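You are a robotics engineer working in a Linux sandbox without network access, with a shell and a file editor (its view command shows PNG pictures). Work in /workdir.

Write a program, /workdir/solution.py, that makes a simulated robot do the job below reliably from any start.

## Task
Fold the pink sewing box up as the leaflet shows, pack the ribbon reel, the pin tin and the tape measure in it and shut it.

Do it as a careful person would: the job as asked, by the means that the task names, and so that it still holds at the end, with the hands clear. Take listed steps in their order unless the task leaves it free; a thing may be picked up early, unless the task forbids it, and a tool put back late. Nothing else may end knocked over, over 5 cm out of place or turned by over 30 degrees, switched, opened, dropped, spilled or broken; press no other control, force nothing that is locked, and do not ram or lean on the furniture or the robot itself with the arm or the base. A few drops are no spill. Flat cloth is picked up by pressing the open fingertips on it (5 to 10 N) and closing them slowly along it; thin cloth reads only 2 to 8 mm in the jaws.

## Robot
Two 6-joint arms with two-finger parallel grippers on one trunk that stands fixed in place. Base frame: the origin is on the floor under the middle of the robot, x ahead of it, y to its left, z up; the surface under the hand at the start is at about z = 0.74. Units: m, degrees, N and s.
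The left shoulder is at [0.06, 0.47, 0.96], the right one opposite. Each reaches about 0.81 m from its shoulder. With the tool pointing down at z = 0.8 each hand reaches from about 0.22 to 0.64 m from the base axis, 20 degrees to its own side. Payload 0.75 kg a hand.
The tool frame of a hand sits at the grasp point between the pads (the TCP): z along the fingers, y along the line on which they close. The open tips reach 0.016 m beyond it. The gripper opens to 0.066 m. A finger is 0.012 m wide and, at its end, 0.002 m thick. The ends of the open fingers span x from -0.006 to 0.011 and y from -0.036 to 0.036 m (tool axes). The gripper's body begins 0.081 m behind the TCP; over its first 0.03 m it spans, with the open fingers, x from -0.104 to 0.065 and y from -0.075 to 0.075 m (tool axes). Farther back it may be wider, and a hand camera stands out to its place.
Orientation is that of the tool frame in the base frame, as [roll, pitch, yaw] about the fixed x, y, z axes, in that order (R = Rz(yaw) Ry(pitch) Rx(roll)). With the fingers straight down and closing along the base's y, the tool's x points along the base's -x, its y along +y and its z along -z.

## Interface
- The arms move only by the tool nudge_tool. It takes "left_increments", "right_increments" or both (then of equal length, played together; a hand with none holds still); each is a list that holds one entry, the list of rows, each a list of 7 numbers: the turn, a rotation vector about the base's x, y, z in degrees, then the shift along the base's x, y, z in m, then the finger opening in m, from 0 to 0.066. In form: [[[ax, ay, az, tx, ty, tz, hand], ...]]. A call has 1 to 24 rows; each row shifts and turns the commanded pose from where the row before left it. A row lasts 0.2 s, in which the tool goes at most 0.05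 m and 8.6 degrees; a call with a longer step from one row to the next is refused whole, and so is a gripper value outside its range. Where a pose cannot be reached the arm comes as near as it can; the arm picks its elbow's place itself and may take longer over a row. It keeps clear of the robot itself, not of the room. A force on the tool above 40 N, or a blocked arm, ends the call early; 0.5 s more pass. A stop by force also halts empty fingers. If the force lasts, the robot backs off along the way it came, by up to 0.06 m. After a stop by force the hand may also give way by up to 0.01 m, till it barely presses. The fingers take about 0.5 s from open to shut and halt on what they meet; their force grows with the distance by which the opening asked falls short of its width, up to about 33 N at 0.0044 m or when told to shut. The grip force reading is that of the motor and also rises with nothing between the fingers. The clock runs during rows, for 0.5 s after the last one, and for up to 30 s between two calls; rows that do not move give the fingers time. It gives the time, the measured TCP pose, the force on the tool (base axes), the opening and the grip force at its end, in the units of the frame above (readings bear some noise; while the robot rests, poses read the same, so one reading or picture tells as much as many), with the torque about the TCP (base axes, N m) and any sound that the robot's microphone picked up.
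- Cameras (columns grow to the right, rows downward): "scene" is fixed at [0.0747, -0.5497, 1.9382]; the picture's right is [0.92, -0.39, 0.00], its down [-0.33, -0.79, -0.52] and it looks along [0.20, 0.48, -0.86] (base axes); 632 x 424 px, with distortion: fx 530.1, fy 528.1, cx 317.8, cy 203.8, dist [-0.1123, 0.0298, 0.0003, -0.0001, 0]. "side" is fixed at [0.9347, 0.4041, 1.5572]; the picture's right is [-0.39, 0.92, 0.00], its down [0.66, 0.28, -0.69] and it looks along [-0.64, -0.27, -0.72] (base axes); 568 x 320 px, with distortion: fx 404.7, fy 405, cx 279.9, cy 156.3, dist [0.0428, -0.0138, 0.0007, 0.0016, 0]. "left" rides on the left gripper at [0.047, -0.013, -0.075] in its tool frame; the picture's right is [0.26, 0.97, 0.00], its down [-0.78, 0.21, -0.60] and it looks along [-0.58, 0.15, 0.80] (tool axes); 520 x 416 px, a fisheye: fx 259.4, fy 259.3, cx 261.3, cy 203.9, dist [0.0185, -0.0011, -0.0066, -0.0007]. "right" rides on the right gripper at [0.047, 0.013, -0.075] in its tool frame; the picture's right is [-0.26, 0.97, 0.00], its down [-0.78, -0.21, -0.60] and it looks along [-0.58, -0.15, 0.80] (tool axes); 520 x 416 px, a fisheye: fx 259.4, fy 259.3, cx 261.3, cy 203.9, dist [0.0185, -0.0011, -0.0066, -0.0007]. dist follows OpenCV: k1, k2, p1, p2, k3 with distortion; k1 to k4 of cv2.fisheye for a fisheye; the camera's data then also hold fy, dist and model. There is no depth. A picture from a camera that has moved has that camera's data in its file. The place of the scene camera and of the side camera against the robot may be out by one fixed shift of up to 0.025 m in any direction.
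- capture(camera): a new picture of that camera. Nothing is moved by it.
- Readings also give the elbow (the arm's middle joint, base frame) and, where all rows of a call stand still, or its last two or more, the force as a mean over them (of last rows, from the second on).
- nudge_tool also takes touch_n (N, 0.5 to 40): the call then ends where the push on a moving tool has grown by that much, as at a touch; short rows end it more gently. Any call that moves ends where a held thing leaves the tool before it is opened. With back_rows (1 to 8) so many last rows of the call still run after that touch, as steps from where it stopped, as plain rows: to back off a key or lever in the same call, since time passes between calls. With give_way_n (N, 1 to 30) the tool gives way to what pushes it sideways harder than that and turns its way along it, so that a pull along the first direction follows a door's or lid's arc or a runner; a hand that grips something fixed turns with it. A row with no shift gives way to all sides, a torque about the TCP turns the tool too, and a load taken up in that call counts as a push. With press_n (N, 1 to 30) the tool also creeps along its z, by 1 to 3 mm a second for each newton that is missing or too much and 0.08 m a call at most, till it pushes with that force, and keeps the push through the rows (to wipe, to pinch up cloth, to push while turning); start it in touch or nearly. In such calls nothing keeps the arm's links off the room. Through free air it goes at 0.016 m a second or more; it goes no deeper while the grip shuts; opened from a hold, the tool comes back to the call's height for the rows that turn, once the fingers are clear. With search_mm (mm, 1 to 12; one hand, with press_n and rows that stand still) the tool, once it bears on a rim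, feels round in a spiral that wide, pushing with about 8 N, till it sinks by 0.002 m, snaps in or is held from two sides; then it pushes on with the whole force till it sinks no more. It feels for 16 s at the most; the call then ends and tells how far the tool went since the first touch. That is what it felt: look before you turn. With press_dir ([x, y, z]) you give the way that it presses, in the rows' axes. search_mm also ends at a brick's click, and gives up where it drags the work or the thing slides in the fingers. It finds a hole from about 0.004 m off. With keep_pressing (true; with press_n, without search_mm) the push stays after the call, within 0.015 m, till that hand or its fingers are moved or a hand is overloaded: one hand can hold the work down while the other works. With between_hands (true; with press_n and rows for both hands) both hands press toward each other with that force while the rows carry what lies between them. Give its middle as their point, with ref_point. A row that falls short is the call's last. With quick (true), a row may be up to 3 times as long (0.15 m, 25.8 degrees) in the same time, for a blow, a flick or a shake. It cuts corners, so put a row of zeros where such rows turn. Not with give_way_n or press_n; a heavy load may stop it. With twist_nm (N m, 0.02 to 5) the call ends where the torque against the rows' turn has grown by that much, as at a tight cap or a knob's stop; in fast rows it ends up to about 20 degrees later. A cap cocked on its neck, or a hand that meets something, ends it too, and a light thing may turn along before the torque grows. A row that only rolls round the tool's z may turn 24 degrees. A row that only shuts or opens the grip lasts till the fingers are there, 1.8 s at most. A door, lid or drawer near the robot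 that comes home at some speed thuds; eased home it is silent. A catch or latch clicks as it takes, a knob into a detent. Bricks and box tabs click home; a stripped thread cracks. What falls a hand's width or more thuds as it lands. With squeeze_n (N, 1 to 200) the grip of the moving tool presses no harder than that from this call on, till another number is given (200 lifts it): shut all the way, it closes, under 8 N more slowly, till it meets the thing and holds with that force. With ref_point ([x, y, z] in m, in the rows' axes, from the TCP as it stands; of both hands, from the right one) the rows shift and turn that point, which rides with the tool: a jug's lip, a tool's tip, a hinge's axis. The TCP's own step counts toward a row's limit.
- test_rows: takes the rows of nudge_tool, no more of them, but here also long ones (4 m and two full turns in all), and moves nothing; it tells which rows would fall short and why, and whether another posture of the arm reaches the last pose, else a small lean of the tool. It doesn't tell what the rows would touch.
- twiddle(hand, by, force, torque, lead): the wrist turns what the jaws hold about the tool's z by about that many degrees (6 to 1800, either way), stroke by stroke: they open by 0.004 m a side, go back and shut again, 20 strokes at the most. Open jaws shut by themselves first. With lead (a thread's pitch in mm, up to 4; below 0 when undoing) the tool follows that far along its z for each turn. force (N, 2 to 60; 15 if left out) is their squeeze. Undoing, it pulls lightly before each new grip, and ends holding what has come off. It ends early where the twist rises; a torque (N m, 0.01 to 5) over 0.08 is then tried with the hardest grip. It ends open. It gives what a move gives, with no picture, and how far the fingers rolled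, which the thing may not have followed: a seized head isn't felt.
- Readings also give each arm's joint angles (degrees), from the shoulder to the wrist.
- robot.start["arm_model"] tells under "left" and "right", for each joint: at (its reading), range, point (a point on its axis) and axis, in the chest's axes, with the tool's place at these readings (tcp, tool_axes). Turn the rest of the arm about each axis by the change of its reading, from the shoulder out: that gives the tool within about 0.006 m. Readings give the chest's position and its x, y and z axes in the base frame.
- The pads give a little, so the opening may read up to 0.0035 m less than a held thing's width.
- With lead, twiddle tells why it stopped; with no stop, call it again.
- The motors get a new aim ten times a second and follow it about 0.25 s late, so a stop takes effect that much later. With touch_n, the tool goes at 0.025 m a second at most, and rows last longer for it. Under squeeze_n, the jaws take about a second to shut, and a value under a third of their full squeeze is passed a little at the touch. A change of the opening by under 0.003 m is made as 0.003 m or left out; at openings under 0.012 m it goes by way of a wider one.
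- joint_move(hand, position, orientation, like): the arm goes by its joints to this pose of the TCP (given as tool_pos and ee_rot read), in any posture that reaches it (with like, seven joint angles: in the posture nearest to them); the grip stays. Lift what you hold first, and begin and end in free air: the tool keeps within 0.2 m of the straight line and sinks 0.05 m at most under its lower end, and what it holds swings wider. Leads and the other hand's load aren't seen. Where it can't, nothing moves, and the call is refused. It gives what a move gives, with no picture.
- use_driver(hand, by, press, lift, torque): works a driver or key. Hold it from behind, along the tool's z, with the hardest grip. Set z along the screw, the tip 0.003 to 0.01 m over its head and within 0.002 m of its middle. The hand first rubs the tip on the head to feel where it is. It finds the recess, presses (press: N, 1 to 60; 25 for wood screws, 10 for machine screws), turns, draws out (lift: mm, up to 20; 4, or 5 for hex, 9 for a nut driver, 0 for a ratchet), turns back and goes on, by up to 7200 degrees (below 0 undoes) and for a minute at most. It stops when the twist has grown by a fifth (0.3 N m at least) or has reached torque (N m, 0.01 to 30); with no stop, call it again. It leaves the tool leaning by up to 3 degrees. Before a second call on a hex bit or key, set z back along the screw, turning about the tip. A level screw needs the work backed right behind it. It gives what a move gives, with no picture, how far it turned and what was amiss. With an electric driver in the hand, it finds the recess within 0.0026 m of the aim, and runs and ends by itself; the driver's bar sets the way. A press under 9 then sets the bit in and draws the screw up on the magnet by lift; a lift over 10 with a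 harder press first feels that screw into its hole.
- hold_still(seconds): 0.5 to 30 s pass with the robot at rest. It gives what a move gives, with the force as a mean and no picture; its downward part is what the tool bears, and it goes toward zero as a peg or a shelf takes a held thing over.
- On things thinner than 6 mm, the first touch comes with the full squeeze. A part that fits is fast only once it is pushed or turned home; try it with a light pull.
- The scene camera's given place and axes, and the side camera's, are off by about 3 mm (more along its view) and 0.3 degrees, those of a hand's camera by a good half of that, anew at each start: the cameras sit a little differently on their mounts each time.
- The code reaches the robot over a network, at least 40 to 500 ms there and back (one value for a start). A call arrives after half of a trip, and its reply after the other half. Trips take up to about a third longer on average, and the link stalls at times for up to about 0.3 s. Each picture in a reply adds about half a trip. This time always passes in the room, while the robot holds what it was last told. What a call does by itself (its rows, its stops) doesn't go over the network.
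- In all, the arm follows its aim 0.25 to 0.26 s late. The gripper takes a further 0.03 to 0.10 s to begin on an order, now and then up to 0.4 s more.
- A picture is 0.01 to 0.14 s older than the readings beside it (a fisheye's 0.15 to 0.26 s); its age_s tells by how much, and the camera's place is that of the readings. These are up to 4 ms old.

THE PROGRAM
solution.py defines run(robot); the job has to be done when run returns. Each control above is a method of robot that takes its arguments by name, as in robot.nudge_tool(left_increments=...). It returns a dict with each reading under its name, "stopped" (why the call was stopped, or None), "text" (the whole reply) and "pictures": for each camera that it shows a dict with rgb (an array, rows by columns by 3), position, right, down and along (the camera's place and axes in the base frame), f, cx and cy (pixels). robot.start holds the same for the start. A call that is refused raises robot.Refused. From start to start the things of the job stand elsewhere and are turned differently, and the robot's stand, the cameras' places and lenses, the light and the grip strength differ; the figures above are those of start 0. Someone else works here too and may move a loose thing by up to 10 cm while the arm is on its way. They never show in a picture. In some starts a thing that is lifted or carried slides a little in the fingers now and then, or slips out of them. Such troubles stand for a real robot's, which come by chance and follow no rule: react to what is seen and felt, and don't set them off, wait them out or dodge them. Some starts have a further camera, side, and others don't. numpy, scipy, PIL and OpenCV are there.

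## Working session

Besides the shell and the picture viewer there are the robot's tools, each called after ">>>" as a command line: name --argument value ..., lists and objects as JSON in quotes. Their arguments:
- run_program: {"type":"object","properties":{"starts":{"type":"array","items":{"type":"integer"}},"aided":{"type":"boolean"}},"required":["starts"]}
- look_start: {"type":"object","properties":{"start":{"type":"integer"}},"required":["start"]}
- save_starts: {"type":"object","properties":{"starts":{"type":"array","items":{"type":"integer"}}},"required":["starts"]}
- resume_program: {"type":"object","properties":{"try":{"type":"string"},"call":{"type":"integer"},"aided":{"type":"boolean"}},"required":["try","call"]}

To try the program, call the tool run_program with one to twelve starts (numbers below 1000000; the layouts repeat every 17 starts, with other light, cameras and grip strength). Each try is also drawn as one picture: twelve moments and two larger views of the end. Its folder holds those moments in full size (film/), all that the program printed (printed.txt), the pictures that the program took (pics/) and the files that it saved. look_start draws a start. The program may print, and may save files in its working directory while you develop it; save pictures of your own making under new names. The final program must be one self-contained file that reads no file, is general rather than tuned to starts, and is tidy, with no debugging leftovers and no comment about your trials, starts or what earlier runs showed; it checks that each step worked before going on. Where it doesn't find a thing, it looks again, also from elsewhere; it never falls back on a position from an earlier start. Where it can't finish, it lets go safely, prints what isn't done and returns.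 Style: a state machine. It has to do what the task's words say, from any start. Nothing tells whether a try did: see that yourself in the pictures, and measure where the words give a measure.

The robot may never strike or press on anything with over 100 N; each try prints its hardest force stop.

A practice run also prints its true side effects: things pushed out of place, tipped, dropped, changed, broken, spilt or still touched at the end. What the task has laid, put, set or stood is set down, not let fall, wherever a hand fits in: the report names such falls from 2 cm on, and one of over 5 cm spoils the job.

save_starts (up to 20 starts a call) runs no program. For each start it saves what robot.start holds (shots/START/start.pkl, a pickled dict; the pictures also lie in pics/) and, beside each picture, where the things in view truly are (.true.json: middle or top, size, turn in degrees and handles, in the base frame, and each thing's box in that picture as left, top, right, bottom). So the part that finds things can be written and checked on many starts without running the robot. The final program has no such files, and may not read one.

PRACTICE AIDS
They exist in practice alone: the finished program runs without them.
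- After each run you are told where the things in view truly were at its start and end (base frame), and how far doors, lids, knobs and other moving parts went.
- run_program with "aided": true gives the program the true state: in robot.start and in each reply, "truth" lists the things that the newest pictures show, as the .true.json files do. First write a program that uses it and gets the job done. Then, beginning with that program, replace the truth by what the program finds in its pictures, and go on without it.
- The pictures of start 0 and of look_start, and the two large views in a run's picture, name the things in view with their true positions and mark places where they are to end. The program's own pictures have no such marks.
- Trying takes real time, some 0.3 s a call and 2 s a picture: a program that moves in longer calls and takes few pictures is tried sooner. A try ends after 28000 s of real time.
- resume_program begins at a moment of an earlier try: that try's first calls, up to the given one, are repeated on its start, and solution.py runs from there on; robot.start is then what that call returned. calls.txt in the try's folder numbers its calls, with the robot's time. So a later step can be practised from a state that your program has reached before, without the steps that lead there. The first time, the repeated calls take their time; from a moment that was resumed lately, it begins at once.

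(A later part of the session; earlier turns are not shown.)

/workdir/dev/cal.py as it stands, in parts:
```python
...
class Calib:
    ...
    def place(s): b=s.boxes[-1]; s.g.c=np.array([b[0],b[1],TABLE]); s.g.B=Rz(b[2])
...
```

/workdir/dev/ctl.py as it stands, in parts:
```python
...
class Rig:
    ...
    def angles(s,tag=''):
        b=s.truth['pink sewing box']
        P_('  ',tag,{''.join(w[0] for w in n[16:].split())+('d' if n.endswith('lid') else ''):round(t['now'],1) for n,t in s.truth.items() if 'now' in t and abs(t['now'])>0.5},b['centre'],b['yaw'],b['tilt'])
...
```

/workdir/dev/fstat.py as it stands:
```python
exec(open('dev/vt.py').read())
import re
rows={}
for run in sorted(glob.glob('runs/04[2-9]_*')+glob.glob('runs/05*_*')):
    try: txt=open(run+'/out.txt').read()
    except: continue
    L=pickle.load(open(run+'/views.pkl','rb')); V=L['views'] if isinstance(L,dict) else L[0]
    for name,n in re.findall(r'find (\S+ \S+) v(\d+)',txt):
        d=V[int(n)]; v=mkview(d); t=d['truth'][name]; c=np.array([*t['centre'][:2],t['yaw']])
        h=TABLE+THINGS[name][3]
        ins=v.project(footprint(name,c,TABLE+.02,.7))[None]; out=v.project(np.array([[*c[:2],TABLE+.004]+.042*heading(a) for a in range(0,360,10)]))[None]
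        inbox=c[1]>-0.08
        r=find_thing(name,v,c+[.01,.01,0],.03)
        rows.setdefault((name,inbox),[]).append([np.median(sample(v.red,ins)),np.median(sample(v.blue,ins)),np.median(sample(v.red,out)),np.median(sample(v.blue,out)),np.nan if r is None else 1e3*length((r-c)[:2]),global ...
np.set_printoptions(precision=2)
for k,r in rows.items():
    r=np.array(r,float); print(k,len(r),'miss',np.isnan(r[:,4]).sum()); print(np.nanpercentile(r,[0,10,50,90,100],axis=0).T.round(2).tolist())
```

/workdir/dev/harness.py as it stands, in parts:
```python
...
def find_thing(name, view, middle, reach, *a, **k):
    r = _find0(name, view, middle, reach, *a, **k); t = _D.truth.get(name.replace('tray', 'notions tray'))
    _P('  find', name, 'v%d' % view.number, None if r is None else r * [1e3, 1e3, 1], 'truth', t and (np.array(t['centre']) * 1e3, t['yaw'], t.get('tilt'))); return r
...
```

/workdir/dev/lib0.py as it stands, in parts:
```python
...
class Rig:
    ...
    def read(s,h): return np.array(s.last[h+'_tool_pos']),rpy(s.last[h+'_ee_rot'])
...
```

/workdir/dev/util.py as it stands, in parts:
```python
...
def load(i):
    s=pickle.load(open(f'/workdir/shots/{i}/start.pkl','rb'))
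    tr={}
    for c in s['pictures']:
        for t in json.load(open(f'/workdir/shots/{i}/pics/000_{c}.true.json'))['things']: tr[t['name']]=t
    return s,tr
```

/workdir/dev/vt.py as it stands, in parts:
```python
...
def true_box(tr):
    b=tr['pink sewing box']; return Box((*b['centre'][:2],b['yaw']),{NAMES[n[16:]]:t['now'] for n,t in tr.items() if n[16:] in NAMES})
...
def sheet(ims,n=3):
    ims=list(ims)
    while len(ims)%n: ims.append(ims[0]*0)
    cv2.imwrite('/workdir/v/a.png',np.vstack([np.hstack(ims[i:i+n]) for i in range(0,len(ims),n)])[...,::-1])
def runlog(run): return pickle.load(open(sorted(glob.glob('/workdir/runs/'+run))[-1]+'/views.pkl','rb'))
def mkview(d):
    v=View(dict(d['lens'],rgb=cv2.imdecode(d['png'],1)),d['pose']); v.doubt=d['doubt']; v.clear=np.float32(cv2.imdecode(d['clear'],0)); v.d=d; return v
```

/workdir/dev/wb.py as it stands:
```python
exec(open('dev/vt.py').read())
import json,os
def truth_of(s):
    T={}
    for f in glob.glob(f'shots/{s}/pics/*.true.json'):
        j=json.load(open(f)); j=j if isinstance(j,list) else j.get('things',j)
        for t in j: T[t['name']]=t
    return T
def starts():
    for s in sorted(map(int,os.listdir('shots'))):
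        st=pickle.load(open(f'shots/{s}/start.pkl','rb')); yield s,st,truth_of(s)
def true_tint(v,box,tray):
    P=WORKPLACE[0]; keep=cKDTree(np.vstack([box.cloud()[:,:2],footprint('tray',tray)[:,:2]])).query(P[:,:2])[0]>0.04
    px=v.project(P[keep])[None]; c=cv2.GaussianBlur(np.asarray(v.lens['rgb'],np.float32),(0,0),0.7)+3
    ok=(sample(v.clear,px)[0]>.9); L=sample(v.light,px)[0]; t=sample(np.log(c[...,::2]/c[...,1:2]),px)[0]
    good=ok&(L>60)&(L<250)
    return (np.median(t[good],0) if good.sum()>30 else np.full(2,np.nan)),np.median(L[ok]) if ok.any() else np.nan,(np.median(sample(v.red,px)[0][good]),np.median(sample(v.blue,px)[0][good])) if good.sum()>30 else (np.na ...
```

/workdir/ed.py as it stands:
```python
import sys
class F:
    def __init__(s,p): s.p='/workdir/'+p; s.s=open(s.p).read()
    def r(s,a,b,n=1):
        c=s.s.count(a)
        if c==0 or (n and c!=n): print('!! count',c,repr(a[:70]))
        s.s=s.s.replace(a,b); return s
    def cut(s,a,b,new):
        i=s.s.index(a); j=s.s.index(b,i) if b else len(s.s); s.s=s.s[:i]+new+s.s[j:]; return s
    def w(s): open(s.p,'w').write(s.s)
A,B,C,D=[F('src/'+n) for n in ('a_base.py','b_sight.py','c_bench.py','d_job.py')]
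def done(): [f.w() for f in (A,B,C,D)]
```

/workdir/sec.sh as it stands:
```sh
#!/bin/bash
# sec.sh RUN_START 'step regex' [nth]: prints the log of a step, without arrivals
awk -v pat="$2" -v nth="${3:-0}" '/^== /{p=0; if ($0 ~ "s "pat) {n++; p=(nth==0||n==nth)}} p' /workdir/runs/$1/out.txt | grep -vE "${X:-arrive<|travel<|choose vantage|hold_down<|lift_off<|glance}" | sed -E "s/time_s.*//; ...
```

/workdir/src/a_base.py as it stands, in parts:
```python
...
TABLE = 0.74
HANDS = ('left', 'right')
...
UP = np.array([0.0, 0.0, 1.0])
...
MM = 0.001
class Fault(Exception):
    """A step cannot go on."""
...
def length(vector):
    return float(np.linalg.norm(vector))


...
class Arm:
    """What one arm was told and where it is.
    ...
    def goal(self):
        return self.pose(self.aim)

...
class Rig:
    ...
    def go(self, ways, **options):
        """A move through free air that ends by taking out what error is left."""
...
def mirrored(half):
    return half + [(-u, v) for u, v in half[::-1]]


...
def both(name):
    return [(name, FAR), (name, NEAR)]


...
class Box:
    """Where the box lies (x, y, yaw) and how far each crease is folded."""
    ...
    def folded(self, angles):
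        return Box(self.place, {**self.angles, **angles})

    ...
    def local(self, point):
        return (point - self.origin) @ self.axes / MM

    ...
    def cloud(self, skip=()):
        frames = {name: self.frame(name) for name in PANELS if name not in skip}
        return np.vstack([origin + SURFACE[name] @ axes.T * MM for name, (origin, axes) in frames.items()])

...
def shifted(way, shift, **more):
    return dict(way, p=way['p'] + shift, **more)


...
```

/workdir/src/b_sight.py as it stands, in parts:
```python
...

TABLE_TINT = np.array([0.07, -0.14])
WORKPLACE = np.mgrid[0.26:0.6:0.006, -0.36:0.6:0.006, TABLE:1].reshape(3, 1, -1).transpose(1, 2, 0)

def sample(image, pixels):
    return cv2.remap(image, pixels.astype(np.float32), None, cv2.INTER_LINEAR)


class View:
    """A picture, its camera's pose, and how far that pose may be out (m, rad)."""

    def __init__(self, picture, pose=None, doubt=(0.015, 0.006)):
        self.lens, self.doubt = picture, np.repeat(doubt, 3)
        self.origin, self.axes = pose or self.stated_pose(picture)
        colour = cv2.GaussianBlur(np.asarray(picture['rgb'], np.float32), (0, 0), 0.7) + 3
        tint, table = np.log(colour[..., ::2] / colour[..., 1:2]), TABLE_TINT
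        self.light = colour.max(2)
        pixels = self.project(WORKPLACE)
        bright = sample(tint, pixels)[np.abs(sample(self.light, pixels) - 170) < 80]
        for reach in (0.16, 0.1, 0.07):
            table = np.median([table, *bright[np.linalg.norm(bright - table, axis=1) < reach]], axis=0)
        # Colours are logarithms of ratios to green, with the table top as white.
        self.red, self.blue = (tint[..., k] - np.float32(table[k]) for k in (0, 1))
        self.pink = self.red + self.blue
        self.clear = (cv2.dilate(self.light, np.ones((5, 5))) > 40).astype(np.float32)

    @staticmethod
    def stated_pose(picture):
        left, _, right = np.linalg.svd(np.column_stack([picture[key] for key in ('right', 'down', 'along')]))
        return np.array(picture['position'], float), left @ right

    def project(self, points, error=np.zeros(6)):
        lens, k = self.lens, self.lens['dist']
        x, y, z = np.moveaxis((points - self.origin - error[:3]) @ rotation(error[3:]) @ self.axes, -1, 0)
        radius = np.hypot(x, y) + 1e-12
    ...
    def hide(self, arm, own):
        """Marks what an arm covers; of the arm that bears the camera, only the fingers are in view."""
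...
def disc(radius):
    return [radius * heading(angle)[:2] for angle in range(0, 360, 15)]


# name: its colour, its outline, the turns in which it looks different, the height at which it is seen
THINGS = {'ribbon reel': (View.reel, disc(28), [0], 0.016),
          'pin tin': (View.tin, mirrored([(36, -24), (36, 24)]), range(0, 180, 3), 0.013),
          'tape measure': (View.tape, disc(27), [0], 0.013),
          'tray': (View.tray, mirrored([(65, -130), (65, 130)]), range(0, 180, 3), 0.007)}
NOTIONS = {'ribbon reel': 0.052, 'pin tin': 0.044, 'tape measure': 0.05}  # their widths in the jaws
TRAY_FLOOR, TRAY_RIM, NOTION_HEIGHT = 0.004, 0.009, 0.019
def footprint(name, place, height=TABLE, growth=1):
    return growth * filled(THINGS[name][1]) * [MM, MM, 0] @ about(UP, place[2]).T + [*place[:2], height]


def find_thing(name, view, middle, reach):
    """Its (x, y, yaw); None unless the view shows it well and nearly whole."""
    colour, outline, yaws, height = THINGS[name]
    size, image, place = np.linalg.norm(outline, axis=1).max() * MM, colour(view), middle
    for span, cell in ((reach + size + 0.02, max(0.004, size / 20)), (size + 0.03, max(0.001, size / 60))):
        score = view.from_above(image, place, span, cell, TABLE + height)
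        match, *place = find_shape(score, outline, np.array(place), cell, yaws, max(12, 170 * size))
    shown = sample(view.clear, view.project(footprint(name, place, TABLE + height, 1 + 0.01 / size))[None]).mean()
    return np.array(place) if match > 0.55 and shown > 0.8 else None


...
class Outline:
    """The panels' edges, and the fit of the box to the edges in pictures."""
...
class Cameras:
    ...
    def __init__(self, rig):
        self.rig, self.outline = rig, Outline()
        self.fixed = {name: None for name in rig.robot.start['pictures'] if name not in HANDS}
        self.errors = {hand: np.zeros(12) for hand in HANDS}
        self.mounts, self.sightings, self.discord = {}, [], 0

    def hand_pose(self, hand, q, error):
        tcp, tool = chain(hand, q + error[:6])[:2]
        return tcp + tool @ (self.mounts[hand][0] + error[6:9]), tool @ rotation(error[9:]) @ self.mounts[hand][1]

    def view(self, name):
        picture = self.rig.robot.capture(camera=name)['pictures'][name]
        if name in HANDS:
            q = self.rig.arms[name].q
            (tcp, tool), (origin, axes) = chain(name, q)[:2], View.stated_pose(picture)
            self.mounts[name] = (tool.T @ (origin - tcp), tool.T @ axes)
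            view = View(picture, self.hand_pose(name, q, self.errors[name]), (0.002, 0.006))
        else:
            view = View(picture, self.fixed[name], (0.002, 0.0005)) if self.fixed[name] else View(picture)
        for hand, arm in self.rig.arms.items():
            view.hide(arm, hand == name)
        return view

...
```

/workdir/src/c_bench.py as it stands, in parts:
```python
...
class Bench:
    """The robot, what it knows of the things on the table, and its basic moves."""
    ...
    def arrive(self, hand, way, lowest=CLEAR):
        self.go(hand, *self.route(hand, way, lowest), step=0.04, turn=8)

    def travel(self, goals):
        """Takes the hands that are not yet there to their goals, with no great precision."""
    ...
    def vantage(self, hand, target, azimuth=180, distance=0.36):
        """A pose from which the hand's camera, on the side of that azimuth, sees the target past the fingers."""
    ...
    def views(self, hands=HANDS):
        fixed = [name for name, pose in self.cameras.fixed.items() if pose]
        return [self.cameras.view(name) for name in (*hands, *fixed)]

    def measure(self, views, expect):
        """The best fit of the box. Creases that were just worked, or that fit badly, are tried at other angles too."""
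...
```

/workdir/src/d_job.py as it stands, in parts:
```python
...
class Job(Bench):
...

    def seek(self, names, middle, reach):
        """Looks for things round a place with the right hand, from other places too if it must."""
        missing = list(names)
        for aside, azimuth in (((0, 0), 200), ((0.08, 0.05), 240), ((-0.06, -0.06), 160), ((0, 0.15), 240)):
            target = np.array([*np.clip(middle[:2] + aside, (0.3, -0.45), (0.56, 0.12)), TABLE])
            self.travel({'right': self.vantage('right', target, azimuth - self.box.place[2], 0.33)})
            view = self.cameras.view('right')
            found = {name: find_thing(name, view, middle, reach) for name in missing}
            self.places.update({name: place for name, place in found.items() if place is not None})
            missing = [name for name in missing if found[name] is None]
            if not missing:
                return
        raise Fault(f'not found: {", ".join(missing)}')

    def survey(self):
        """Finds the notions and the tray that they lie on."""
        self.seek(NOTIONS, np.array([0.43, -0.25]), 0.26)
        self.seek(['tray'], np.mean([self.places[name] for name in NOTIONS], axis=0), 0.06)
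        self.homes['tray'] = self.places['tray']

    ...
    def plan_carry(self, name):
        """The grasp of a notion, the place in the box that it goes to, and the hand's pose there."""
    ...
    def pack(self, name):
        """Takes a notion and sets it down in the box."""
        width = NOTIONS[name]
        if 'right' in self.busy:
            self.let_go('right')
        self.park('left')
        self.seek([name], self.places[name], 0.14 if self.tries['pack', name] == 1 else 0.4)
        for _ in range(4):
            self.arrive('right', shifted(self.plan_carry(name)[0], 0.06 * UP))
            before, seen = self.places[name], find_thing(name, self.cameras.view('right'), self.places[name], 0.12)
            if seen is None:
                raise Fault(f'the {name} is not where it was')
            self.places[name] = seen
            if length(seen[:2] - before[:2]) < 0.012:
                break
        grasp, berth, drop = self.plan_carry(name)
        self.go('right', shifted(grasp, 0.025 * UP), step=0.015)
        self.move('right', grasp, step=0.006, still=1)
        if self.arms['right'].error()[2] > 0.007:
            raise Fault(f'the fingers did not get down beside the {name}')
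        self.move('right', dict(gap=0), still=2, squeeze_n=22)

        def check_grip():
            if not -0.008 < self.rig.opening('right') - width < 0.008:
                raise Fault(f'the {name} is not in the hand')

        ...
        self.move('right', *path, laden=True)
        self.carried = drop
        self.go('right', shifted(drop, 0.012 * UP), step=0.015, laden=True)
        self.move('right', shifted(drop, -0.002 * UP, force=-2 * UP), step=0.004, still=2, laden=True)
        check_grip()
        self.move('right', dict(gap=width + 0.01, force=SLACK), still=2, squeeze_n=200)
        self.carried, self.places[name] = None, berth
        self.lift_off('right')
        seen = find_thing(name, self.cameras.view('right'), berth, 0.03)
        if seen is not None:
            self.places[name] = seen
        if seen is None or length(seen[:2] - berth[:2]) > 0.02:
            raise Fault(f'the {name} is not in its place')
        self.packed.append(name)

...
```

```bash
cd /workdir && cat > _e.py <<'EOF'
from ed import *
B.r("""TABLE_TINT = np.array([0.07, -0.14])
""", "")
B.cut("""    def __init__(self, picture, pose=None""", """    @staticmethod""", '''    def __init__(self, picture, white=None, pose=None, doubt=(0.015, 0.006)):
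        self.lens, self.doubt = picture, np.repeat(doubt, 3)
        self.origin, self.axes = pose or self.stated_pose(picture)
        colour = cv2.GaussianBlur(np.asarray(picture['rgb'], np.float32), (0, 0), 0.7) + 3
        tint, pixels = np.log(colour[..., ::2] / colour[..., 1:2]), self.project(WORKPLACE)
        self.light, self.glare = colour.max(2), colour.min(2) > 190
        self.white = table_tint(sample(tint, pixels)[np.abs(sample(self.light, pixels) - 160) < 90], white)
        # Colours are logarithms of ratios to green, with the table top as white.
        self.red, self.blue = (tint[..., k] - np.float32(self.white[k]) for k in (0, 1))
        self.pink = self.red + self.blue
        self.clear = (cv2.dilate(self.light, np.ones((5, 5))) > 40).astype(np.float32)

''')
B.r('''class View:
    """A picture, its camera's pose, and how far that pose may be out (m, rad)."""
''', '''def table_tint(tints, guess):
    """The table's tint, near the guess. Without one, it is the common tint that has the card's pink beside it."""
    if guess is None:
        tree, trials = cKDTree(tints), tints[::20]
        own, pink = (tree.query_ball_point(trials + step, reach, return_length=True)
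                     for step, reach in ((0, 0.05), (CARD_TINT, 0.08)))
        guess = trials[np.argmax(own * (pink + len(tints) / 20))]
    for _ in range(2):
        guess = np.median([guess, *tints[np.linalg.norm(tints - guess, axis=1) < 0.06]], axis=0)
    return guess


class View:
    """A picture, its camera's pose, and how far that pose may be out (m, rad)."""
''')
B.r("WORKPLACE = ", "CARD_TINT = np.array([0.24, 0.2])\nWORKPLACE = ")
B.r("""        self.mounts, self.sightings, self.discord = {}, [], 0
""", """        self.whites = {name: View(picture).white for name, picture in rig.robot.start['pictures'].items()}
        self.mounts, self.sightings, self.discord = {}, [], 0
""")
B.r("""            view = View(picture, self.hand_pose(name, q, self.errors[name]), (0.002, 0.006))
        else:
            view = View(picture, self.fixed[name], (0.002, 0.0005)) if self.fixed[name] else View(picture)
""", """            known = self.hand_pose(name, q, self.errors[name]), (0.002, 0.006)
        else:
            known = (self.fixed[name], (0.002, 0.0005)) if self.fixed[name] else ()
        view = View(picture, self.whites[name], *known)
""")
done()
EOF
python3 _e.py; grep -n "View(" src/*.py dev/*.py *.py | grep -v "^solution\|^_e" | cut -c1-170; sed -i "s/1)),d\['pose'\]); v.doubt/1)),d.get('white'),d['pose']); v.doubt/" dev/vt.py
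cat > dev/wb2.py <<'EOF'
exec(open('dev/wb.py').read())
np.set_printoptions(precision=2)
R={}
for s,st,T in starts():
    if 'notions tray' not in T or 'pink sewing box' not in T: continue
    b=T['pink sewing box']; t=T['notions tray']; box=Box((*b['centre'][:2],b['yaw'])); tray=(*t['centre'][:2],t['yaw'])
    for n,p in st['pictures'].items():
        v=View(p)
        for h in HANDS: v.hide(Arm(h,st),h==n)
        tt,L,res=true_tint(v,box,tray)
        px=v.project(box.cloud()[::5])[None]; ok=sample(v.clear,px)>.9
        R.setdefault(n,[]).append([s,*v.white,L,*res,np.median(sample(v.red,px)[ok]),np.median(sample(v.blue,px)[ok]),ok.mean()])
for n,r in R.items():
    r=np.array(r); print(n,len(r)); print(np.nanpercentile(r[:,1:],[0,5,50,95,100],axis=0).T.round(2).tolist()); print([(int(x[0]),*x[1:].round(2).tolist()) for x in r if np.hypot(x[4],x[5])>0.04])
EOF
python3 dev/wb2.py 2>&1 | grep -v -i warn
```

```text
src/b_sight.py:296:        self.whites = {name: View(picture).white for name, picture in rig.robot.start['pictures'].items()}
src/b_sight.py:312:        view = View(picture, self.whites[name], *known)
dev/vt.py:24:    v=View(dict(d['lens'],rgb=cv2.imdecode(d['png'],1)),d['pose']); v.doubt=d['doubt']; v.clear=np.float32(cv2.imdecode(d['clear'],0)); v.d=d; return v
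scene 95
[[-0.05, 0.02, 0.07, 0.11, 0.23], [-0.25, -0.2, -0.15, -0.1, -0.07], [119.89, 149.65, 194.17, 243.9, 257.78], [-0.02, -0.01, -0.0, 0.0, 0.27], [-0.07, -0.01, -0.0, 0.01, 0.01], [0.1, 0.17, 0.23, 0.24, 0.25], [0.14, 0.16, 0.19, 0.2, 0.2], [0.43, 0.63, 1.0, 1.0, 1.0]]
[(6, 0.03, -0.12, 122.94, 0.14, -0.07, 0.24, 0.19, 1.0), (116, -0.05, -0.07, 209.77, 0.05, -0.07, 0.24, 0.18, 1.0), (210, 0.08, -0.18, 145.77, 0.27, -0.04, 0.19, 0.18, 1.0), (244, 0.1, -0.12, 154.38, 0.19, -0.02, 0.18, 0.17, 1.0)]
right 95
[[-0.16, 0.01, 0.07, 0.12, 0.16], [-0.23, -0.21, -0.15, -0.09, 0.01], [94.06, 142.44, 180.27, 226.26, 256.99], [-0.02, -0.01, -0.0, 0.01, 0.03], [-0.05, -0.02, -0.0, 0.02, 0.05], [0.04, 0.1, 0.23, 0.25, 0.25], [0.14, 0.16, 0.19, 0.21, 0.21], [0.04, 0.15, 0.31, 0.49, 0.58]]
[(6, 0.06, -0.11, 173.67, 0.02, -0.05, 0.2, 0.18, 0.22), (247, 0.08, -0.15, 194.14, -0.02, 0.05, 0.25, 0.17, 0.33), (249, 0.08, -0.11, 256.98, 0.03, -0.04, 0.13, 0.17, 0.35)]
left 95
[[0.0, 0.01, 0.07, 0.13, 0.2], [-0.24, -0.21, -0.15, -0.1, -0.07], [138.19, 163.57, 205.37, 246.68, 256.94], [-0.03, -0.01, -0.0, 0.1, 0.42], [-0.2, -0.04, -0.0, 0.01, 0.02], [0.13, 0.16, 0.23, 0.24, 0.24], [0.12, 0.17, 0.19, 0.2, 0.21], [0.58, 0.66, 0.8, 0.96, 0.98]]
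[(6, 0.07, -0.14, 138.19, 0.24, -0.06, 0.23, 0.19, 0.71), (108, 0.06, -0.14, 173.23, 0.26, -0.04, 0.23, 0.19, 0.71), (210, 0.04, -0.15, 185.14, 0.29, -0.06, 0.16, 0.19, 0.7), (222, 0.08, -0.16, 182.43, 0.03, -0.04, 0.24, 0.2, 0.86), (227, 0.07, -0.11, 153.56, 0.34, -0.1, 0.24, 0.19, 0.7), (244, 0.08, -0.14, 146.33, 0.42, -0.2, 0.22, 0.18, 0.72)]
side 95
[[-0.01, 0.02, 0.07, 0.13, 0.16], [-0.22, -0.21, -0.16, -0.09, -0.07], [127.88, 142.91, 196.35, 250.93, 257.32], [-0.01, -0.01, -0.0, 0.02, 0.22], [-0.1, -0.01, -0.0, 0.0, 0.0], [0.1, 0.15, 0.23, 0.24, 0.24], [0.13, 0.16, 0.19, 0.2, 0.21], [0.28, 0.45, 1.0, 1.0, 1.0]]
[(6, 0.06, -0.12, 130.45, 0.05, -0.03, 0.24, 0.18, 0.71), (108, 0.08, -0.14, 133.29, 0.11, -0.09, 0.24, 0.19, 0.59), (116, 0.01, -0.09, 215.39, 0.07, -0.1, 0.24, 0.18, 0.52), (244, 0.06, -0.1, 144.82, 0.22, -0.03, 0.22, 0.17, 1.0)]
```

```bash
cd /workdir && cat > _e.py <<'EOF'
from ed import *
B.r("""        self.pink = self.red + self.blue
""", """        clipped = (colour[..., 0] > 250) & (colour[..., 1] < 240)
        self.red[clipped] = np.maximum(self.red, self.blue)[clipped]
        self.pink = self.red + self.blue
""")
B.r("CARD_TINT = np.array([0.24, 0.2])","CARD_TINT = np.array([0.23, 0.19])")
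B.r("""        grey = np.clip((self.blue - self.red - 0.14) / 0.06, -1, 1)
""", """        grey = np.clip((self.blue - self.red - 0.14) / 0.06 - 5 * self.glare, -1, 1)
""")
B.r("""    size, image, place = np.linalg.norm(outline, axis=1).max() * MM, colour(view), middle
""", """    size, place = np.linalg.norm(outline, axis=1).max() * MM, middle
    image = np.where(view.glare & (name in NOTIONS) & (view.pink < 0.22), 0, colour(view))
""")
done()
EOF
python3 _e.py; grep -n "doubt=" dev/harness.py | cut -c1-250
cat >> dev/vt.py <<'EOF'
def views_of(run):
    L=pickle.load(open(run+'/views.pkl','rb')); V=L['views'] if isinstance(L,dict) else L[0]; W={}
    for d in V:
        k=(d['lens']['f'],d['lens']['cx'],round(float(np.sign(d['pose'][0][1]-0.05))) if 0 else 0)
        if 'white' not in d:
            k=(d['lens']['f'],d['lens']['cx'],d.get('name'))
            if k not in W: W[k]=mkview(d).white
            d['white']=W[k]
    return V
EOF
python3 - <<'EOF'
exec(open('dev/vt.py').read())
L=runlog('050_start55'); V=L['views']; print(V[0].keys(), L.keys()); print([(d['lens']['f'],d['lens']['cx']) for d in V[:8]])
EOF
```

```text
72:    _D.views.append(dict(call=_D.n, cam=name, state=_D.state, where=_where(), lens=lens, png=cv2.imencode('.png', np.asarray(v.lens['rgb']))[1], pose=(v.origin, v.axes), doubt=v.doubt, clear=cv2.imencode('.png', np.uint8(v.clear))[1], truth=dict(_
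dict_keys(['call', 'cam', 'state', 'where', 'lens', 'png', 'pose', 'doubt', 'clear', 'truth', 'fresh', 'q']) dict_keys(['views', 'looks'])
[(499.0, 317.8), (430.7, 279.9), (259.4, 261.3), (259.4, 261.3), (499.0, 317.8), (430.7, 279.9), (259.4, 261.3), (259.4, 261.3)]
```

```bash
cd /workdir && python3 - <<'EOF'
s=open('dev/vt.py').read()
s=s[:s.index('def views_of')]+'''def views_of(run):
    L=pickle.load(open(run+'/views.pkl','rb')); V=L['views'] if isinstance(L,dict) else L[0]; return whiten(V)
def whiten(V):
    W={}
    for d in V:
        if 'white' not in d:
            if d['cam'] not in W: W[d['cam']]=mkview(d).white
            d['white']=W[d['cam']]
    return V
'''
s=s.replace("def runlog(run): return pickle.load(open(sorted(glob.glob('/workdir/runs/'+run))[-1]+'/views.pkl','rb'))","def runlog(run):\n    L=pickle.load(open(sorted(glob.glob('/workdir/runs/'+run))[-1]+'/views.pkl','rb')); whiten(L['views']); return L")
open('dev/vt.py','w').write(s)
s=open('dev/harness.py').read().replace("doubt=v.doubt,","doubt=v.doubt, white=v.white,"); open('dev/harness.py','w').write(s)
open('dev/fstat.py','w').write('''exec(open('dev/vt.py').read())
import re
_fs=find_shape
def find_shape(*a):
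    global LAST
    r=_fs(*a); LAST=r[0]; return r
rows={}
for run in sorted(glob.glob('runs/04[2349]_*')+glob.glob('runs/0[5-9]*_*')):
    try: txt=open(run+'/out.txt').read(); V=views_of(run)
    except: continue
    for name,n in re.findall(r'find (\\S+ \\S+|tray) v(\\d+)',txt):
        d=V[int(n)]; v=mkview(d); t=d['truth'].get(name.replace('tray','notions tray'))
        if t is None: continue
        c=np.array([*t['centre'][:2],t['yaw']]); size=np.linalg.norm(THINGS[name][1],axis=1).max()*MM
        shown=sample(v.clear,v.project(footprint(name,c,TABLE+THINGS[name][3],1+.01/size))[None]).mean()
        inbox=np.abs(true_box(d['truth']).local(np.array([*c[:2],TABLE]))).max()<90
        r=find_thing(name,v,c+[.01,.01,0],.03 if inbox else .14); m=LAST
        cv2.fillConvexPoly(v.clear,cv2.convexHull(v.project(np.vstack([footprint(name,c,TABLE+h,1.25) for h in (0,.024)])).astype(np.int32)),0)
        find_thing(name,v,c,.15 if name=='tray' else .4); f=LAST
        if shown<.85: continue
        if r is None or m<.66 or f>.5: print(run[5:],n,name,inbox,'match %.2f false %.2f'%(m,f))
        rows.setdefault((name,bool(inbox)),[]).append([np.nan if r is None else 1e3*length((r-c)[:2]),m,f])
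for k,r in rows.items():
    r=np.array(r,float); print(k,len(r),'miss',np.isnan(r[:,0]).sum(),np.nanpercentile(r,[0,10,50,90,100],axis=0).T.round(2).tolist())
''')
EOF
time python3 dev/fstat.py | tail -40
```

```text
044_start50 21 tray False match 0.82 false 0.54
049_start39 19 tray False match 0.80 false 0.52
049_start40 17 tray False match 0.88 false 0.52
049_start40 18 tray False match 0.87 false 0.52
049_start40 19 tray False match 0.86 false 0.52
049_start40 170 tape measure False match 0.81 false 0.61
049_start40 184 tray False match 0.89 false 0.50
049_start40 185 tray False match 0.88 false 0.51
049_start50 19 tray False match 0.83 false 0.51
049_start50 20 tray False match 0.84 false 0.50
049_start50 21 tray False match 0.82 false 0.54
049_start50 204 tray False match 0.84 false 0.54
049_start50 205 tray False match 0.86 false 0.51
050_start51 18 tray False match 0.82 false 0.51
050_start51 19 tray False match 0.81 false 0.51
050_start51 20 tray False match 0.81 false 0.54
050_start51 174 tray False match 0.85 false 0.54
050_start51 175 tray False match 0.87 false 0.53
050_start53 17 tray False match 0.65 false 0.47
050_start53 185 tape measure True match 0.43 false 0.34
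050_start53 190 tape measure True match 0.86 false 0.51
050_start53 191 tape measure True match 0.74 false 0.52
050_start54 17 tray False match 0.81 false 0.53
050_start55 43 tray False match 0.85 false 0.51
050_start63 17 tray False match 0.87 false 0.52
050_start64 17 tray False match 0.83 false 0.55
050_start65 17 tray False match 0.85 false 0.53
050_start65 172 pin tin False match 0.66 false 0.31
050_start67 18 tray False match 0.87 false 0.53
050_start67 19 tray False match 0.87 false 0.53
050_start67 20 tray False match 0.80 false 0.52
050_start67 203 tray False match 0.85 false 0.52
050_start67 204 tray False match 0.90 false 0.54
('ribbon reel', False) 120 miss 1 [[0.0, 1.88, 4.47, 8.29, 10.77], [0.52, 0.82, 0.92, 0.94, 0.95], [0.23, 0.24, 0.26, 0.3, 0.33]]
('ribbon reel', True) 27 miss 0 [[1.0, 2.14, 5.0, 10.47, 17.12], [0.59, 0.78, 0.83, 0.89, 0.92], [0.22, 0.24, 0.24, 0.24, 0.31]]
('pin tin', False) 131 miss 0 [[0.0, 2.0, 4.12, 7.81, 12.17], [0.66, 0.82, 0.91, 0.93, 0.94], [0.29, 0.31, 0.32, 0.34, 0.4]]
('pin tin', True) 29 miss 0 [[0.0, 1.33, 3.16, 8.45, 15.65], [0.82, 0.84, 0.87, 0.89, 0.91], [0.3, 0.3, 0.31, 0.32, 0.33]]
('tape measure', False) 108 miss 0 [[0.0, 2.0, 3.38, 9.22, 14.42], [0.67, 0.74, 0.86, 0.92, 0.93], [0.23, 0.24, 0.36, 0.45, 0.61]]
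('tape measure', True) 50 miss 1 [[0.0, 1.41, 4.12, 9.13, 13.15], [0.43, 0.77, 0.85, 0.88, 0.93], [0.24, 0.27, 0.33, 0.41, 0.52]]
('tray', False) 65 miss 0 [[0.44, 2.13, 4.55, 7.27, 10.7], [0.65, 0.8, 0.85, 0.88, 0.9], [0.19, 0.43, 0.51, 0.54, 0.55]]
real	2m55.316s
user	2m50.827s
sys	0m1.425s
```

```bash
cd /workdir && sed -i "s/ or f>.5: print/ or f>.56: print/; s/runs\/04\[2349\]_\*')+glob.glob('runs\/0\[5-9\]\*_\*')/runs\/'+sys.argv[1]+'_*')/" dev/fstat.py && (python3 dev/fstat.py '04[23]' | grep -v "^(" & python3 dev/fstat.py '044' | grep -v "^("; wait)
```

```text
044_start48 159 ribbon reel False match 0.52 false 0.25
044_start48 160 ribbon reel True match 0.59 false 0.25
```

```bash
cd /workdir && cat > dev/sc.py <<'EOF'
exec(open('dev/vt.py').read())
top,bot=[],[]
for a in sys.argv[1:]:
    r,n,f=a.split(':'); v=mkview(views_of('runs/'+r)[int(n)]); s=getattr(v,f)(); print(v.white)
    top.append(cv2.resize(v.lens['rgb'],(390,312))[:200]); bot.append(cv2.resize(np.uint8(np.dstack([np.clip(s,-1,1)*127+127]*2+[v.glare*255])),(390,312))[:200])
sheet(top+bot,len(top))
EOF
python3 dev/sc.py 044_start48:159:reel 044_start48:160:reel 050_start53:185:tape
```

```text
[ 0.1 -0.2]
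[ 0.1 -0.2]
[ 0.1 -0.2]
```

View /workdir/v/a.png

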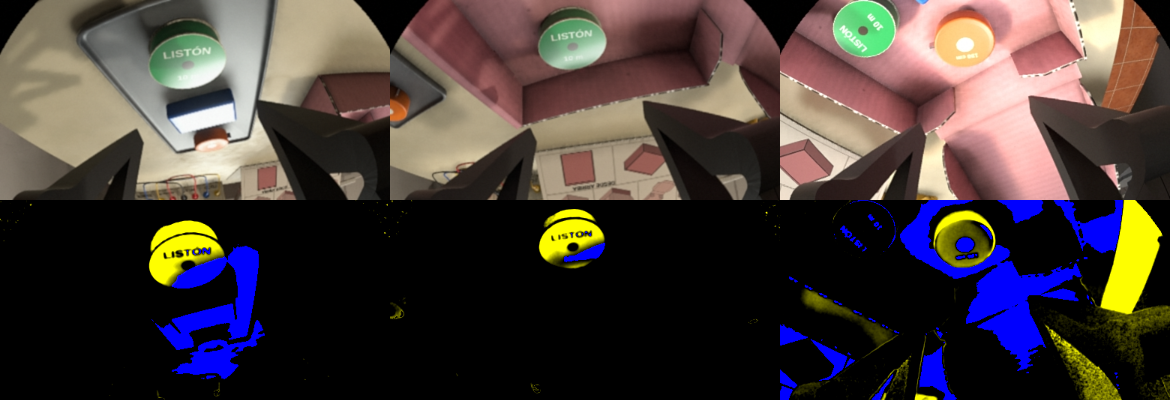

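```bash
cd /workdir && cat > _e.py <<'EOF'
from ed import *
B.r("np.maximum(self.red, self.blue)[clipped]","np.maximum(self.red, np.abs(self.blue))[clipped]")
B.cut("# name: its colour, its outline","NOTIONS = {",'''# name: its colour, its outline, the turns in which it looks different, the height at which it is seen, the least match
THINGS = {'ribbon reel': (View.reel, disc(28), [0], 0.016, 0.45),
          'pin tin': (View.tin, mirrored([(36, -24), (36, 24)]), range(0, 180, 3), 0.013, 0.52),
          'tape measure': (View.tape, disc(27), [0], 0.013, 0.6),
          'tray': (View.tray, mirrored([(65, -130), (65, 130)]), range(0, 180, 3), 0.007, 0.6)}
''')
B.r("colour, outline, yaws, height = THINGS[name]","colour, outline, yaws, height, least = THINGS[name]")
B.r("match > 0.55 and shown","match > least and shown")
D.cut("    def seek(self","    def survey(",'''    def seek(self, names, middle, reach, from_here=False):
        """Looks for things round a place with the right hand, from other places too if it must."""
        missing = list(names)
        tour = [((0, 0), 200), ((0.08, 0.05), 240), ((-0.06, -0.06), 160), ((0, 0), 260), ((0, 0.15), 240), ((0, 0), 130)]
        for stop in [None] * from_here + tour:
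            if stop:
                target = np.array([*np.clip(middle[:2] + stop[0], (0.3, -0.45), (0.56, 0.12)), TABLE])
                self.travel({'right': self.vantage('right', target, stop[1] - self.box.place[2], 0.33)})
            view = self.cameras.view('right')
            found = {name: find_thing(name, view, middle, reach) for name in missing}
            self.places.update({name: place for name, place in found.items() if place is not None})
            missing = [name for name in missing if found[name] is None]
            if not missing:
                return
        raise Fault(f'not found: {", ".join(missing)}')

''')
D.r("""            self.arrive('right', shifted(self.plan_carry(name)[0], 0.06 * UP))
            before, seen = self.places[name], find_thing(name, self.cameras.view('right'), self.places[name], 0.12)
            if seen is None:
                raise Fault(f'the {name} is not where it was')
            self.places[name] = seen
            if length(seen[:2] - before[:2]) < 0.012:
                break
        grasp, berth, drop = self.plan_carry(name)
        self.go('right', shifted(grasp, 0.025 * UP), step=0.015)
""","""            before = self.places[name]
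            self.arrive('right', shifted(self.plan_carry(name)[0], 0.06 * UP))
            self.seek([name], before, 0.13, from_here=True)
            if length((self.places[name] - before)[:2]) < 0.012:
                break
        grasp, berth, drop = self.plan_carry(name)
        if length(self.arms['right'].goal()[0] - grasp['p']) > 0.08:
            self.arrive('right', shifted(grasp, 0.06 * UP))
        self.go('right', shifted(grasp, 0.025 * UP), step=0.015)
""")
D.r("""        seen = find_thing(name, self.cameras.view('right'), berth, 0.03)
        if seen is not None:
            self.places[name] = seen
        if seen is None or length(seen[:2] - berth[:2]) > 0.02:
""","""        self.seek([name], berth, 0.03, from_here=True)
        if length((self.places[name] - berth)[:2]) > 0.02:
""")
done()
EOF
python3 _e.py; W=200 ./sec.sh 050_start60 'ears front' ; grep LOOK runs/050_start60/out.txt | sed -n '8,22p' | sed -E 's/found.*d\(/(/' | cut -c1-170
```

```text
== call 190 357s ears front ear 
   choose ears:1313 right [0 45 -109 45] -1 reach !! TIGHT
  200 378s ears:1322 |L [4 38 6] e[0 0 1] F[-3 2 20] w39.5 |R [71 -64 36] e[0 0 0] F[-14 -12 4] w0.0 || f+:141
  202 387s ears:1325 |L [4 39 6] e[0 0 1] F[-3 2 20] w39.6 |R [69 -123 102] e[0 0 2] F[-2 1 -6] w0.0 || s+:80 f+:83
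  LOOK 8 v78 share 0.84  (383 134 5.8) d(2 -2 -0.2) s+:80/80 f+:84/83 b+:95/94 s-:82/82 f-:99/-8 b-:89/89
  LOOK 7 v71 share 0.85 (2 -2 -0.3) s+:81/82 f+:-14/-13 b+:95/94 s-:82/82 f-:99/-8 b-:89/89
  LOOK 8 v78 share 0.84 (2 -2 -0.2) s+:80/80 f+:84/83 b+:95/94 s-:82/82 f-:99/-8 b-:89/89
  LOOK 9 v82 share 0.87 (3 -2 0.7) s+:88/88 f+:83/83 b+:95/94 s-:81/82 f-:96/-8 b-:91/89
  LOOK 10 v86 share 0.87 (2 -2 0.5) s+:88/88 f+:82/83 b+:95/94 s-:86/86 f-:96/-8 b-:90/89
  LOOK 11 v93 share 0.89 (2 -2 0.5) to:11/13 s+:88/88 f+:82/83 b+:95/94 s-:86/85 f-:99/-9 b-:89/89
  LOOK 12 v100 share 0.89 (2 -3 0.6) fr:44/38 to:19/25 s+:85/85 f+:82/83 b+:95/94 s-:75/75 f-:-14/-14 b-:89/89
  LOOK 13 v104 share 0.88 (2 -2 0.1) fr:14/15 to:58/61 in:6/2 s+:84/84 f+:82/83 b+:94/93 s-:74/74 f-:101/-11 b-:88/89
  LOOK 14 v111 share 0.82 (2 -2 0.2) fr:15/15 to:57/60 in:5/1 s+:84/84 f+:82/83 b+:94/93 s-:74/74 f-:101/-11 b-:88/89
  LOOK 15 v118 share 0.85 (3 -2 0.1) fr:15/15 to:58/60 in:5/1 s+:84/84 f+:82/83 b+:94/93 s-:74/74 f-:97/-11 b-:88/89
  LOOK 16 v125 share 0.86 (2 -1 0.6) fr:39/40 to:61/61 in:7/1 s+:88/88 f+:82/84 b+:94/93 s-:67/68 f-:96/-10 b-:88/89
  LOOK 17 v132 share 0.87 (2 -2 0.2) fr:38/39 to:59/61 in:5/1 s+:88/88 f+:82/83 b+:94/93 s-:68/68 f-:97/-10 b-:88/89
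  LOOK 18 v139 share 0.75 (3 -1 -0.1) fr:89/90 to:90/82 in:90/99 s+:90/90 f+:89/90 b+:94/93 s-:90/60 f-:94/-7 b-:82/89
  LOOK 19 v143 share 0.75 (2 -1 -0.2) fr:87/90 to:92/82 in:91/99 s+:90/90 f+:88?90 b+:92/93 s-:91/60 f-:89/-7 b-:81/89
  LOOK 20 v147 share 0.73 (3 -1 0.7) fr:92/90 to:90/82 in:91/98 ba:40/38 li:6/8 s+:93/90 f+:90?90 b+:94/93 s-:60/60 f-:87/-7 b-:88/89
  LOOK 21 v151 share 0.75 (5 -1 0.9) fr:82/90 to:88/82 in:90/98 ba:40/38 li:6/8 fl:-14/-16 s+:92/90 f+:85?90 b+:95/93 w+:85?86 s-:61/60 f-:90/-7 b-:89/89
```

```bash
cd /workdir && sed -n '/^def rims/,/def levers/p; /    def fit(self, views/,/^class Cameras/p' src/b_sight.py; cat dev/remeasure.py; cat lk.py | head -20; python3 lk.py 050_start60 l7 >/dev/null; python3 -c "
import cv2; a=cv2.imread('v/a.png'); print(a.shape); cv2.imwrite('v/a.png',cv2.resize(a,None,fx=.8,fy=.8,interpolation=cv2.INTER_AREA))"
```

```text
def rims(name, spacing=8):
    """Points along a panel's outline, each as (point, outward normal, the crease that it lies on or None)."""
    corners, found = np.array([(*corner, CARD / 2) for corner in PANELS[name][3]]), []
    creases = [other for other, panel in PANELS.items() if name in (other, panel[0]) and panel[0]]
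    for a, b in zip(corners, np.roll(corners, -1, 0)):
        span = length(b - a)
        crease = [c for c in creases if all(abs((end[:2] - PANELS[c][1]) @ PANELS[c][2]) < 1 for end in (a, b))]
        for s in np.linspace(4, span - 4, int(span / spacing)):
            found.append((a + s * (b - a) / span, np.cross(b - a, UP) / span, crease[0] if crease else None))
    return found


class Outline:
    """The panels' edges, and the fit of the box to the edges in pictures."""

    def __init__(self):
        table = [(name, *rim) for name in PANELS for rim in rims(name)]
        self.points, self.normals = (np.array([row[k] for row in table]) for k in (1, 2))
        self.creases = [row[3] for row in table]
        self.of = {name: np.array([row[0] == name for row in table]) for name in PANELS}
        self.moved_by = {name: np.array([name in lineage(row[0]) for row in table]) for name in PANELS}
        self.bounds = {name: np.unique(np.c_[self.normals, -(self.points * self.normals).sum(1)][own].round(2), axis=0)
                       for name, own in self.of.items()}

    def seen_from(self, box, eye):
        """The edges' points and normals, which of them the eye sees, and which have card behind them."""
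        frames = {name: box.frame(name) for name in PANELS}
        points, normals, faces = (np.zeros_like(self.points) for _ in range(3))
        for name, (origin, axes) in frames.items():
            own = self.of[name]
            faces[own] = axes[:, 2] * np.sign((eye - origin) @ axes[:, 2])
            points[own] = origin + (self.points[own] @ axes.T + CARD / 2 * faces[own]) * MM
            normals[own] = self.normals[own] @ axes.T
        along = np.cross(normals, faces)
        outward = np.cross(points - eye, along)
        outward /= np.linalg.norm(outward, axis=1)[:, None]
        outward *= np.sign((outward * normals).sum(1))[:, None]
        seen = np.array([crease is None or abs(box.angles[crease]) > 30 for crease in self.creases])
        backed = np.zeros_like(seen)
        for name, (origin, axes) in frames.items():
            start = (eye - origin) @ axes / MM
            rays = (np.stack([points - 0.002 * outward, points + 0.005 * outward]) - eye) @ axes / MM
            depth = (CARD / 2 - start[2]) / (rays[..., 2] + 1e-9)
            hits = start + depth[..., None] * rays
            inside = ((hits @ self.bounds[name][:, :3].T + self.bounds[name][:, 3]).max(-1) < 1.5) & (depth > 0)
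            seen &= ~(inside[0] & (depth[0] < 1) & ~self.of[name])
            backed |= inside[1] & ~self.of[name]
        return points, along, outward, seen, backed

    def levers(self, box, points, free):
    def fit(self, views, guess, free, doubt):
        """Bends and moves the guess onto the pictures. free gives creases, and doubt the place, a leeway."""
        size = 3 + len(free)
        leeway = np.concatenate([doubt, list(free.values()), *[view.doubt for view in views]])
        change = np.zeros(len(leeway))
        for looseness in (1, 1, 0.7, 0.5, 0.35, 0.2, 0.1, 0.05, 0, 0):
            box = Box(guess.place + change[:3], guess.angles).folded(
                {name: guess.angles[name] + turn for name, turn in zip(free, change[3:])})
            normal, pull = np.diag(leeway ** -2.0), -change * leeway ** -2.0
            in_view, found = np.zeros((2, len(self.points)))
            for number, view in enumerate(views):
                own = np.r_[:size, size + 6 * number:size + 6 * number + 6]
                seen, jacobian, miss = self.match(box, free, view, change[own[size:]], looseness * leeway[own])
                in_view[seen] += 1
                found[seen] += np.abs(miss) < 2
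                jacobian, miss = jacobian[np.isfinite(miss)], miss[np.isfinite(miss)]
                scale = 1 + 0.3 * looseness ** 2 * jacobian ** 2 @ leeway[own] ** 2
                weighted = jacobian.T / (1 + miss ** 2 / scale) / 4
                normal[np.ix_(own, own)] += weighted @ jacobian
                pull[own] += weighted @ miss
            change += np.linalg.solve(normal, pull)
        return Fit(box, change[size:], normal[size:, size:], in_view, found, self.moved_by)


class Fit:
    """A fitted box, the cameras' errors with their weight, and how many edges were in view and were found."""

    def __init__(self, box, errors, weight, in_view, found, moved_by):
        self.box, self.errors, self.weight = box, errors, weight
        self.found, self.share = found.sum(), found.sum() / max(in_view.sum(), 1)
        self.merit = found.sum() - 0.3 * in_view.sum()
        self.doubtful = [name for name, own in moved_by.items() if found[own].sum() < 0.55 * in_view[own].sum() - 4]


class Cameras:
exec(open('/workdir/dev/vt.py').read()); exec(open('/workdir/src/c_bench.py').read())
class Bn: pass
def bs(b,ref): return ' '.join('%s:%.0f/%.0f'%(short(n),a,ref.angles[n]) for n,a in b.angles.items() if abs(a-ref.angles[n])>TH)
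TH=5
for a in sys.argv[1:]:
    run,*ids=a.split(':'); L=runlog(run)
    for i in (map(int,ids[0].split(',')) if ids else range(len(L['looks']))):
        l=L['looks'][i]; b=Bn(); b.box=Box(*l['before']); b.cameras=Bn(); b.cameras.outline=OL
        vs=[mkview(L['views'][k]) for k in l['views']]; t=time.time(); f=Bench.measure(b,vs,l['expect'])
        print(run,i,l['state'],'%.2f'%f.share,'cpu %.1f'%(time.time()-t),bs(f.box,true_box(vs[-1].d['truth'])),'doubt',[short(n) for n in f.doubtful])
"""lk.py RUNGLOB lN|vN ... : draws looks (all their views) or single views"""
exec(open('/workdir/dev/vt.py').read())
ims=[]
for a in sys.argv[1:]:
    if a[0] not in 'lv': L=runlog(a); continue
    if a[0]=='l':
        n,*sel=a[1:].split(':'); l=L['looks'][int(n)]
        for i in ([l['views'][int(c)] for c in sel[0]] if sel else l['views']): ims.append(draw(mkview(L['views'][i]),Box(*l['after']),size=(500,390),text=f"{a} v{i} {L['views'][i]['cam']}"))
    else:
        d=L['views'][int(a[1:])]; v=mkview(d); im=(255*(v.lens['rgb']/255.)**0.8*(0.6+0.4*v.clear[...,None])).astype(np.uint8); im=cv2.resize(im,(500,390)); cv2.putText(im,a+' '+d['cam'],(4,382),0,0.5,(255,255,0),1); ims.append(im)
sheet(ims,min(3,len(ims)))
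(780, 1500, 3)
```

View /workdir/v/a.png

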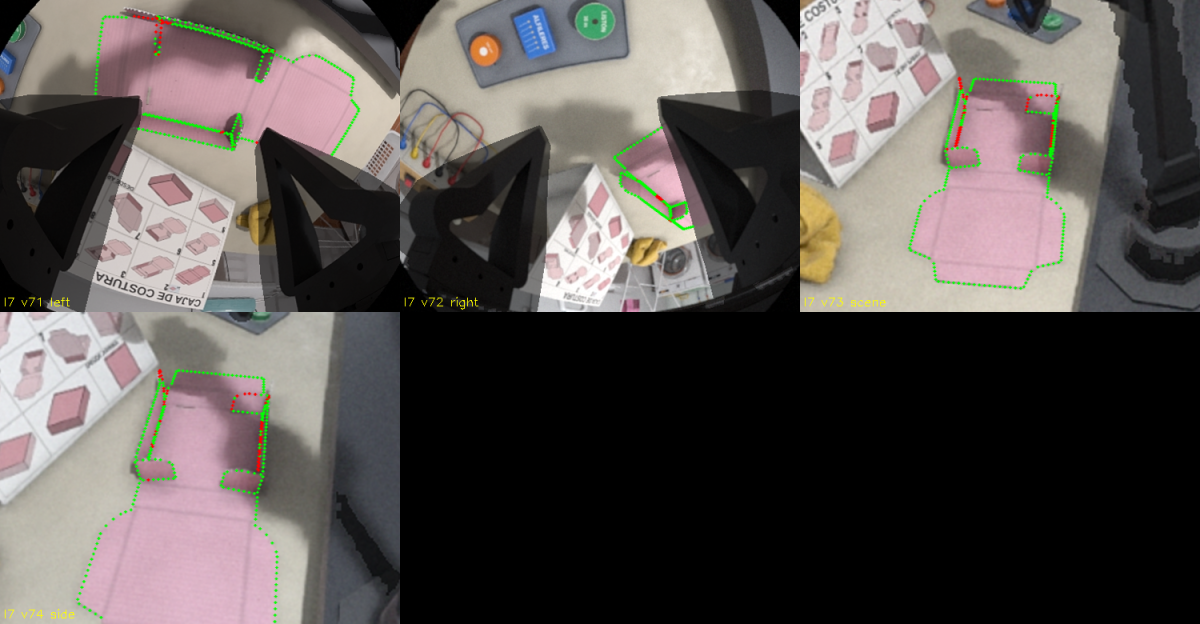

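```bash
cd /workdir && cat > dev/eartest.py <<'EOF'
exec(open('/workdir/dev/vt.py').read()); exec(open('/workdir/src/c_bench.py').read())
class Bn: pass
if sys.argv[1]=='1':
    _r=rims
    def rims(name): return [r for r in _r(name) if not ('ear' in name[0] and abs(r[0][0])<96)]
    OL=Outline()
E=[];F=[]
for run in sorted(glob.glob('runs/049_*')+glob.glob('runs/050_*')):
    L=runlog(run[5:])
    for i,l in enumerate(L['looks']):
        st=str(l['state']).strip()
        if not any(k in st for k in ('side -1','ears','knee','front')): continue
        b=Bn(); b.box=Box(*l['before']); b.cameras=Bn(); b.cameras.outline=OL; b.latched=[]
        vs=[mkview(L['views'][k]) for k in l['views'] if L['views'][k]['cam']!='side' or sys.argv[2]=='1']; T=true_box(vs[-1].d['truth'])
        ears=both('front ear')+both('back ear')
        b.box=b.box.folded({e:T.angles[e] for e in ears if abs(b.box.angles[e]-T.angles[e])>40 and e not in l['expect']})
        f=Bench.measure(b,vs,l['expect']); e=[f.box.angles[n]-T.angles[n] for n in ears]; E.append(e)
        if np.abs(e).max()>12: print(run[5:],i,st,np.round(e))
        flat=[n for n in (both('back ear') if 'side' in st else both('front ear')) if T.angles[n]<20]
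        if flat and ('side' in st or 'back ear' in st):
            f=Bench.measure(b,vs,{**l['expect'],**dict.fromkeys(flat,88)}); F+=[f.box.angles[n]<40 for n in flat]
print('mode',sys.argv[1:],np.percentile(np.abs(E),[50,90,99],axis=0).round(1).tolist(),'unfolded seen',sum(F),len(F))
EOF
(timeout 560 python3 dev/eartest.py 0 0 > v/e0.txt & timeout 560 python3 dev/eartest.py 1 0 > v/e1.txt; wait); cat v/e0.txt v/e1.txt
```

```text
049_start35 8 ears back ear [-1. 13.  1. -2.]
050_start51 9 ears back ear [-1. 14.  1. -0.]
050_start60 5 side -1 [-1. 81. -3.  0.]
mode ['0', '0'] [[0.8, 1.5, 1.0, 0.9], [1.6, 6.1, 2.4, 2.6], [2.6, 14.9, 3.4, 4.4]] unfolded seen 75 81
049_start35 6 side -1 [ 2. 63. -2.  4.]
049_start35 8 ears back ear [  1. 113.   2.   1.]
050_start51 9 ears back ear [ 0. 14.  2.  1.]
050_start54 8 ears back ear [ 0. 16.  2. -3.]
050_start64 9 ears back ear [-0. 14.  1.  0.]
mode ['1', '0'] [[0.5, 1.2, 1.4, 0.8], [1.6, 4.9, 2.2, 2.7], [2.7, 64.5, 2.8, 4.4]] unfolded seen 70 81
```

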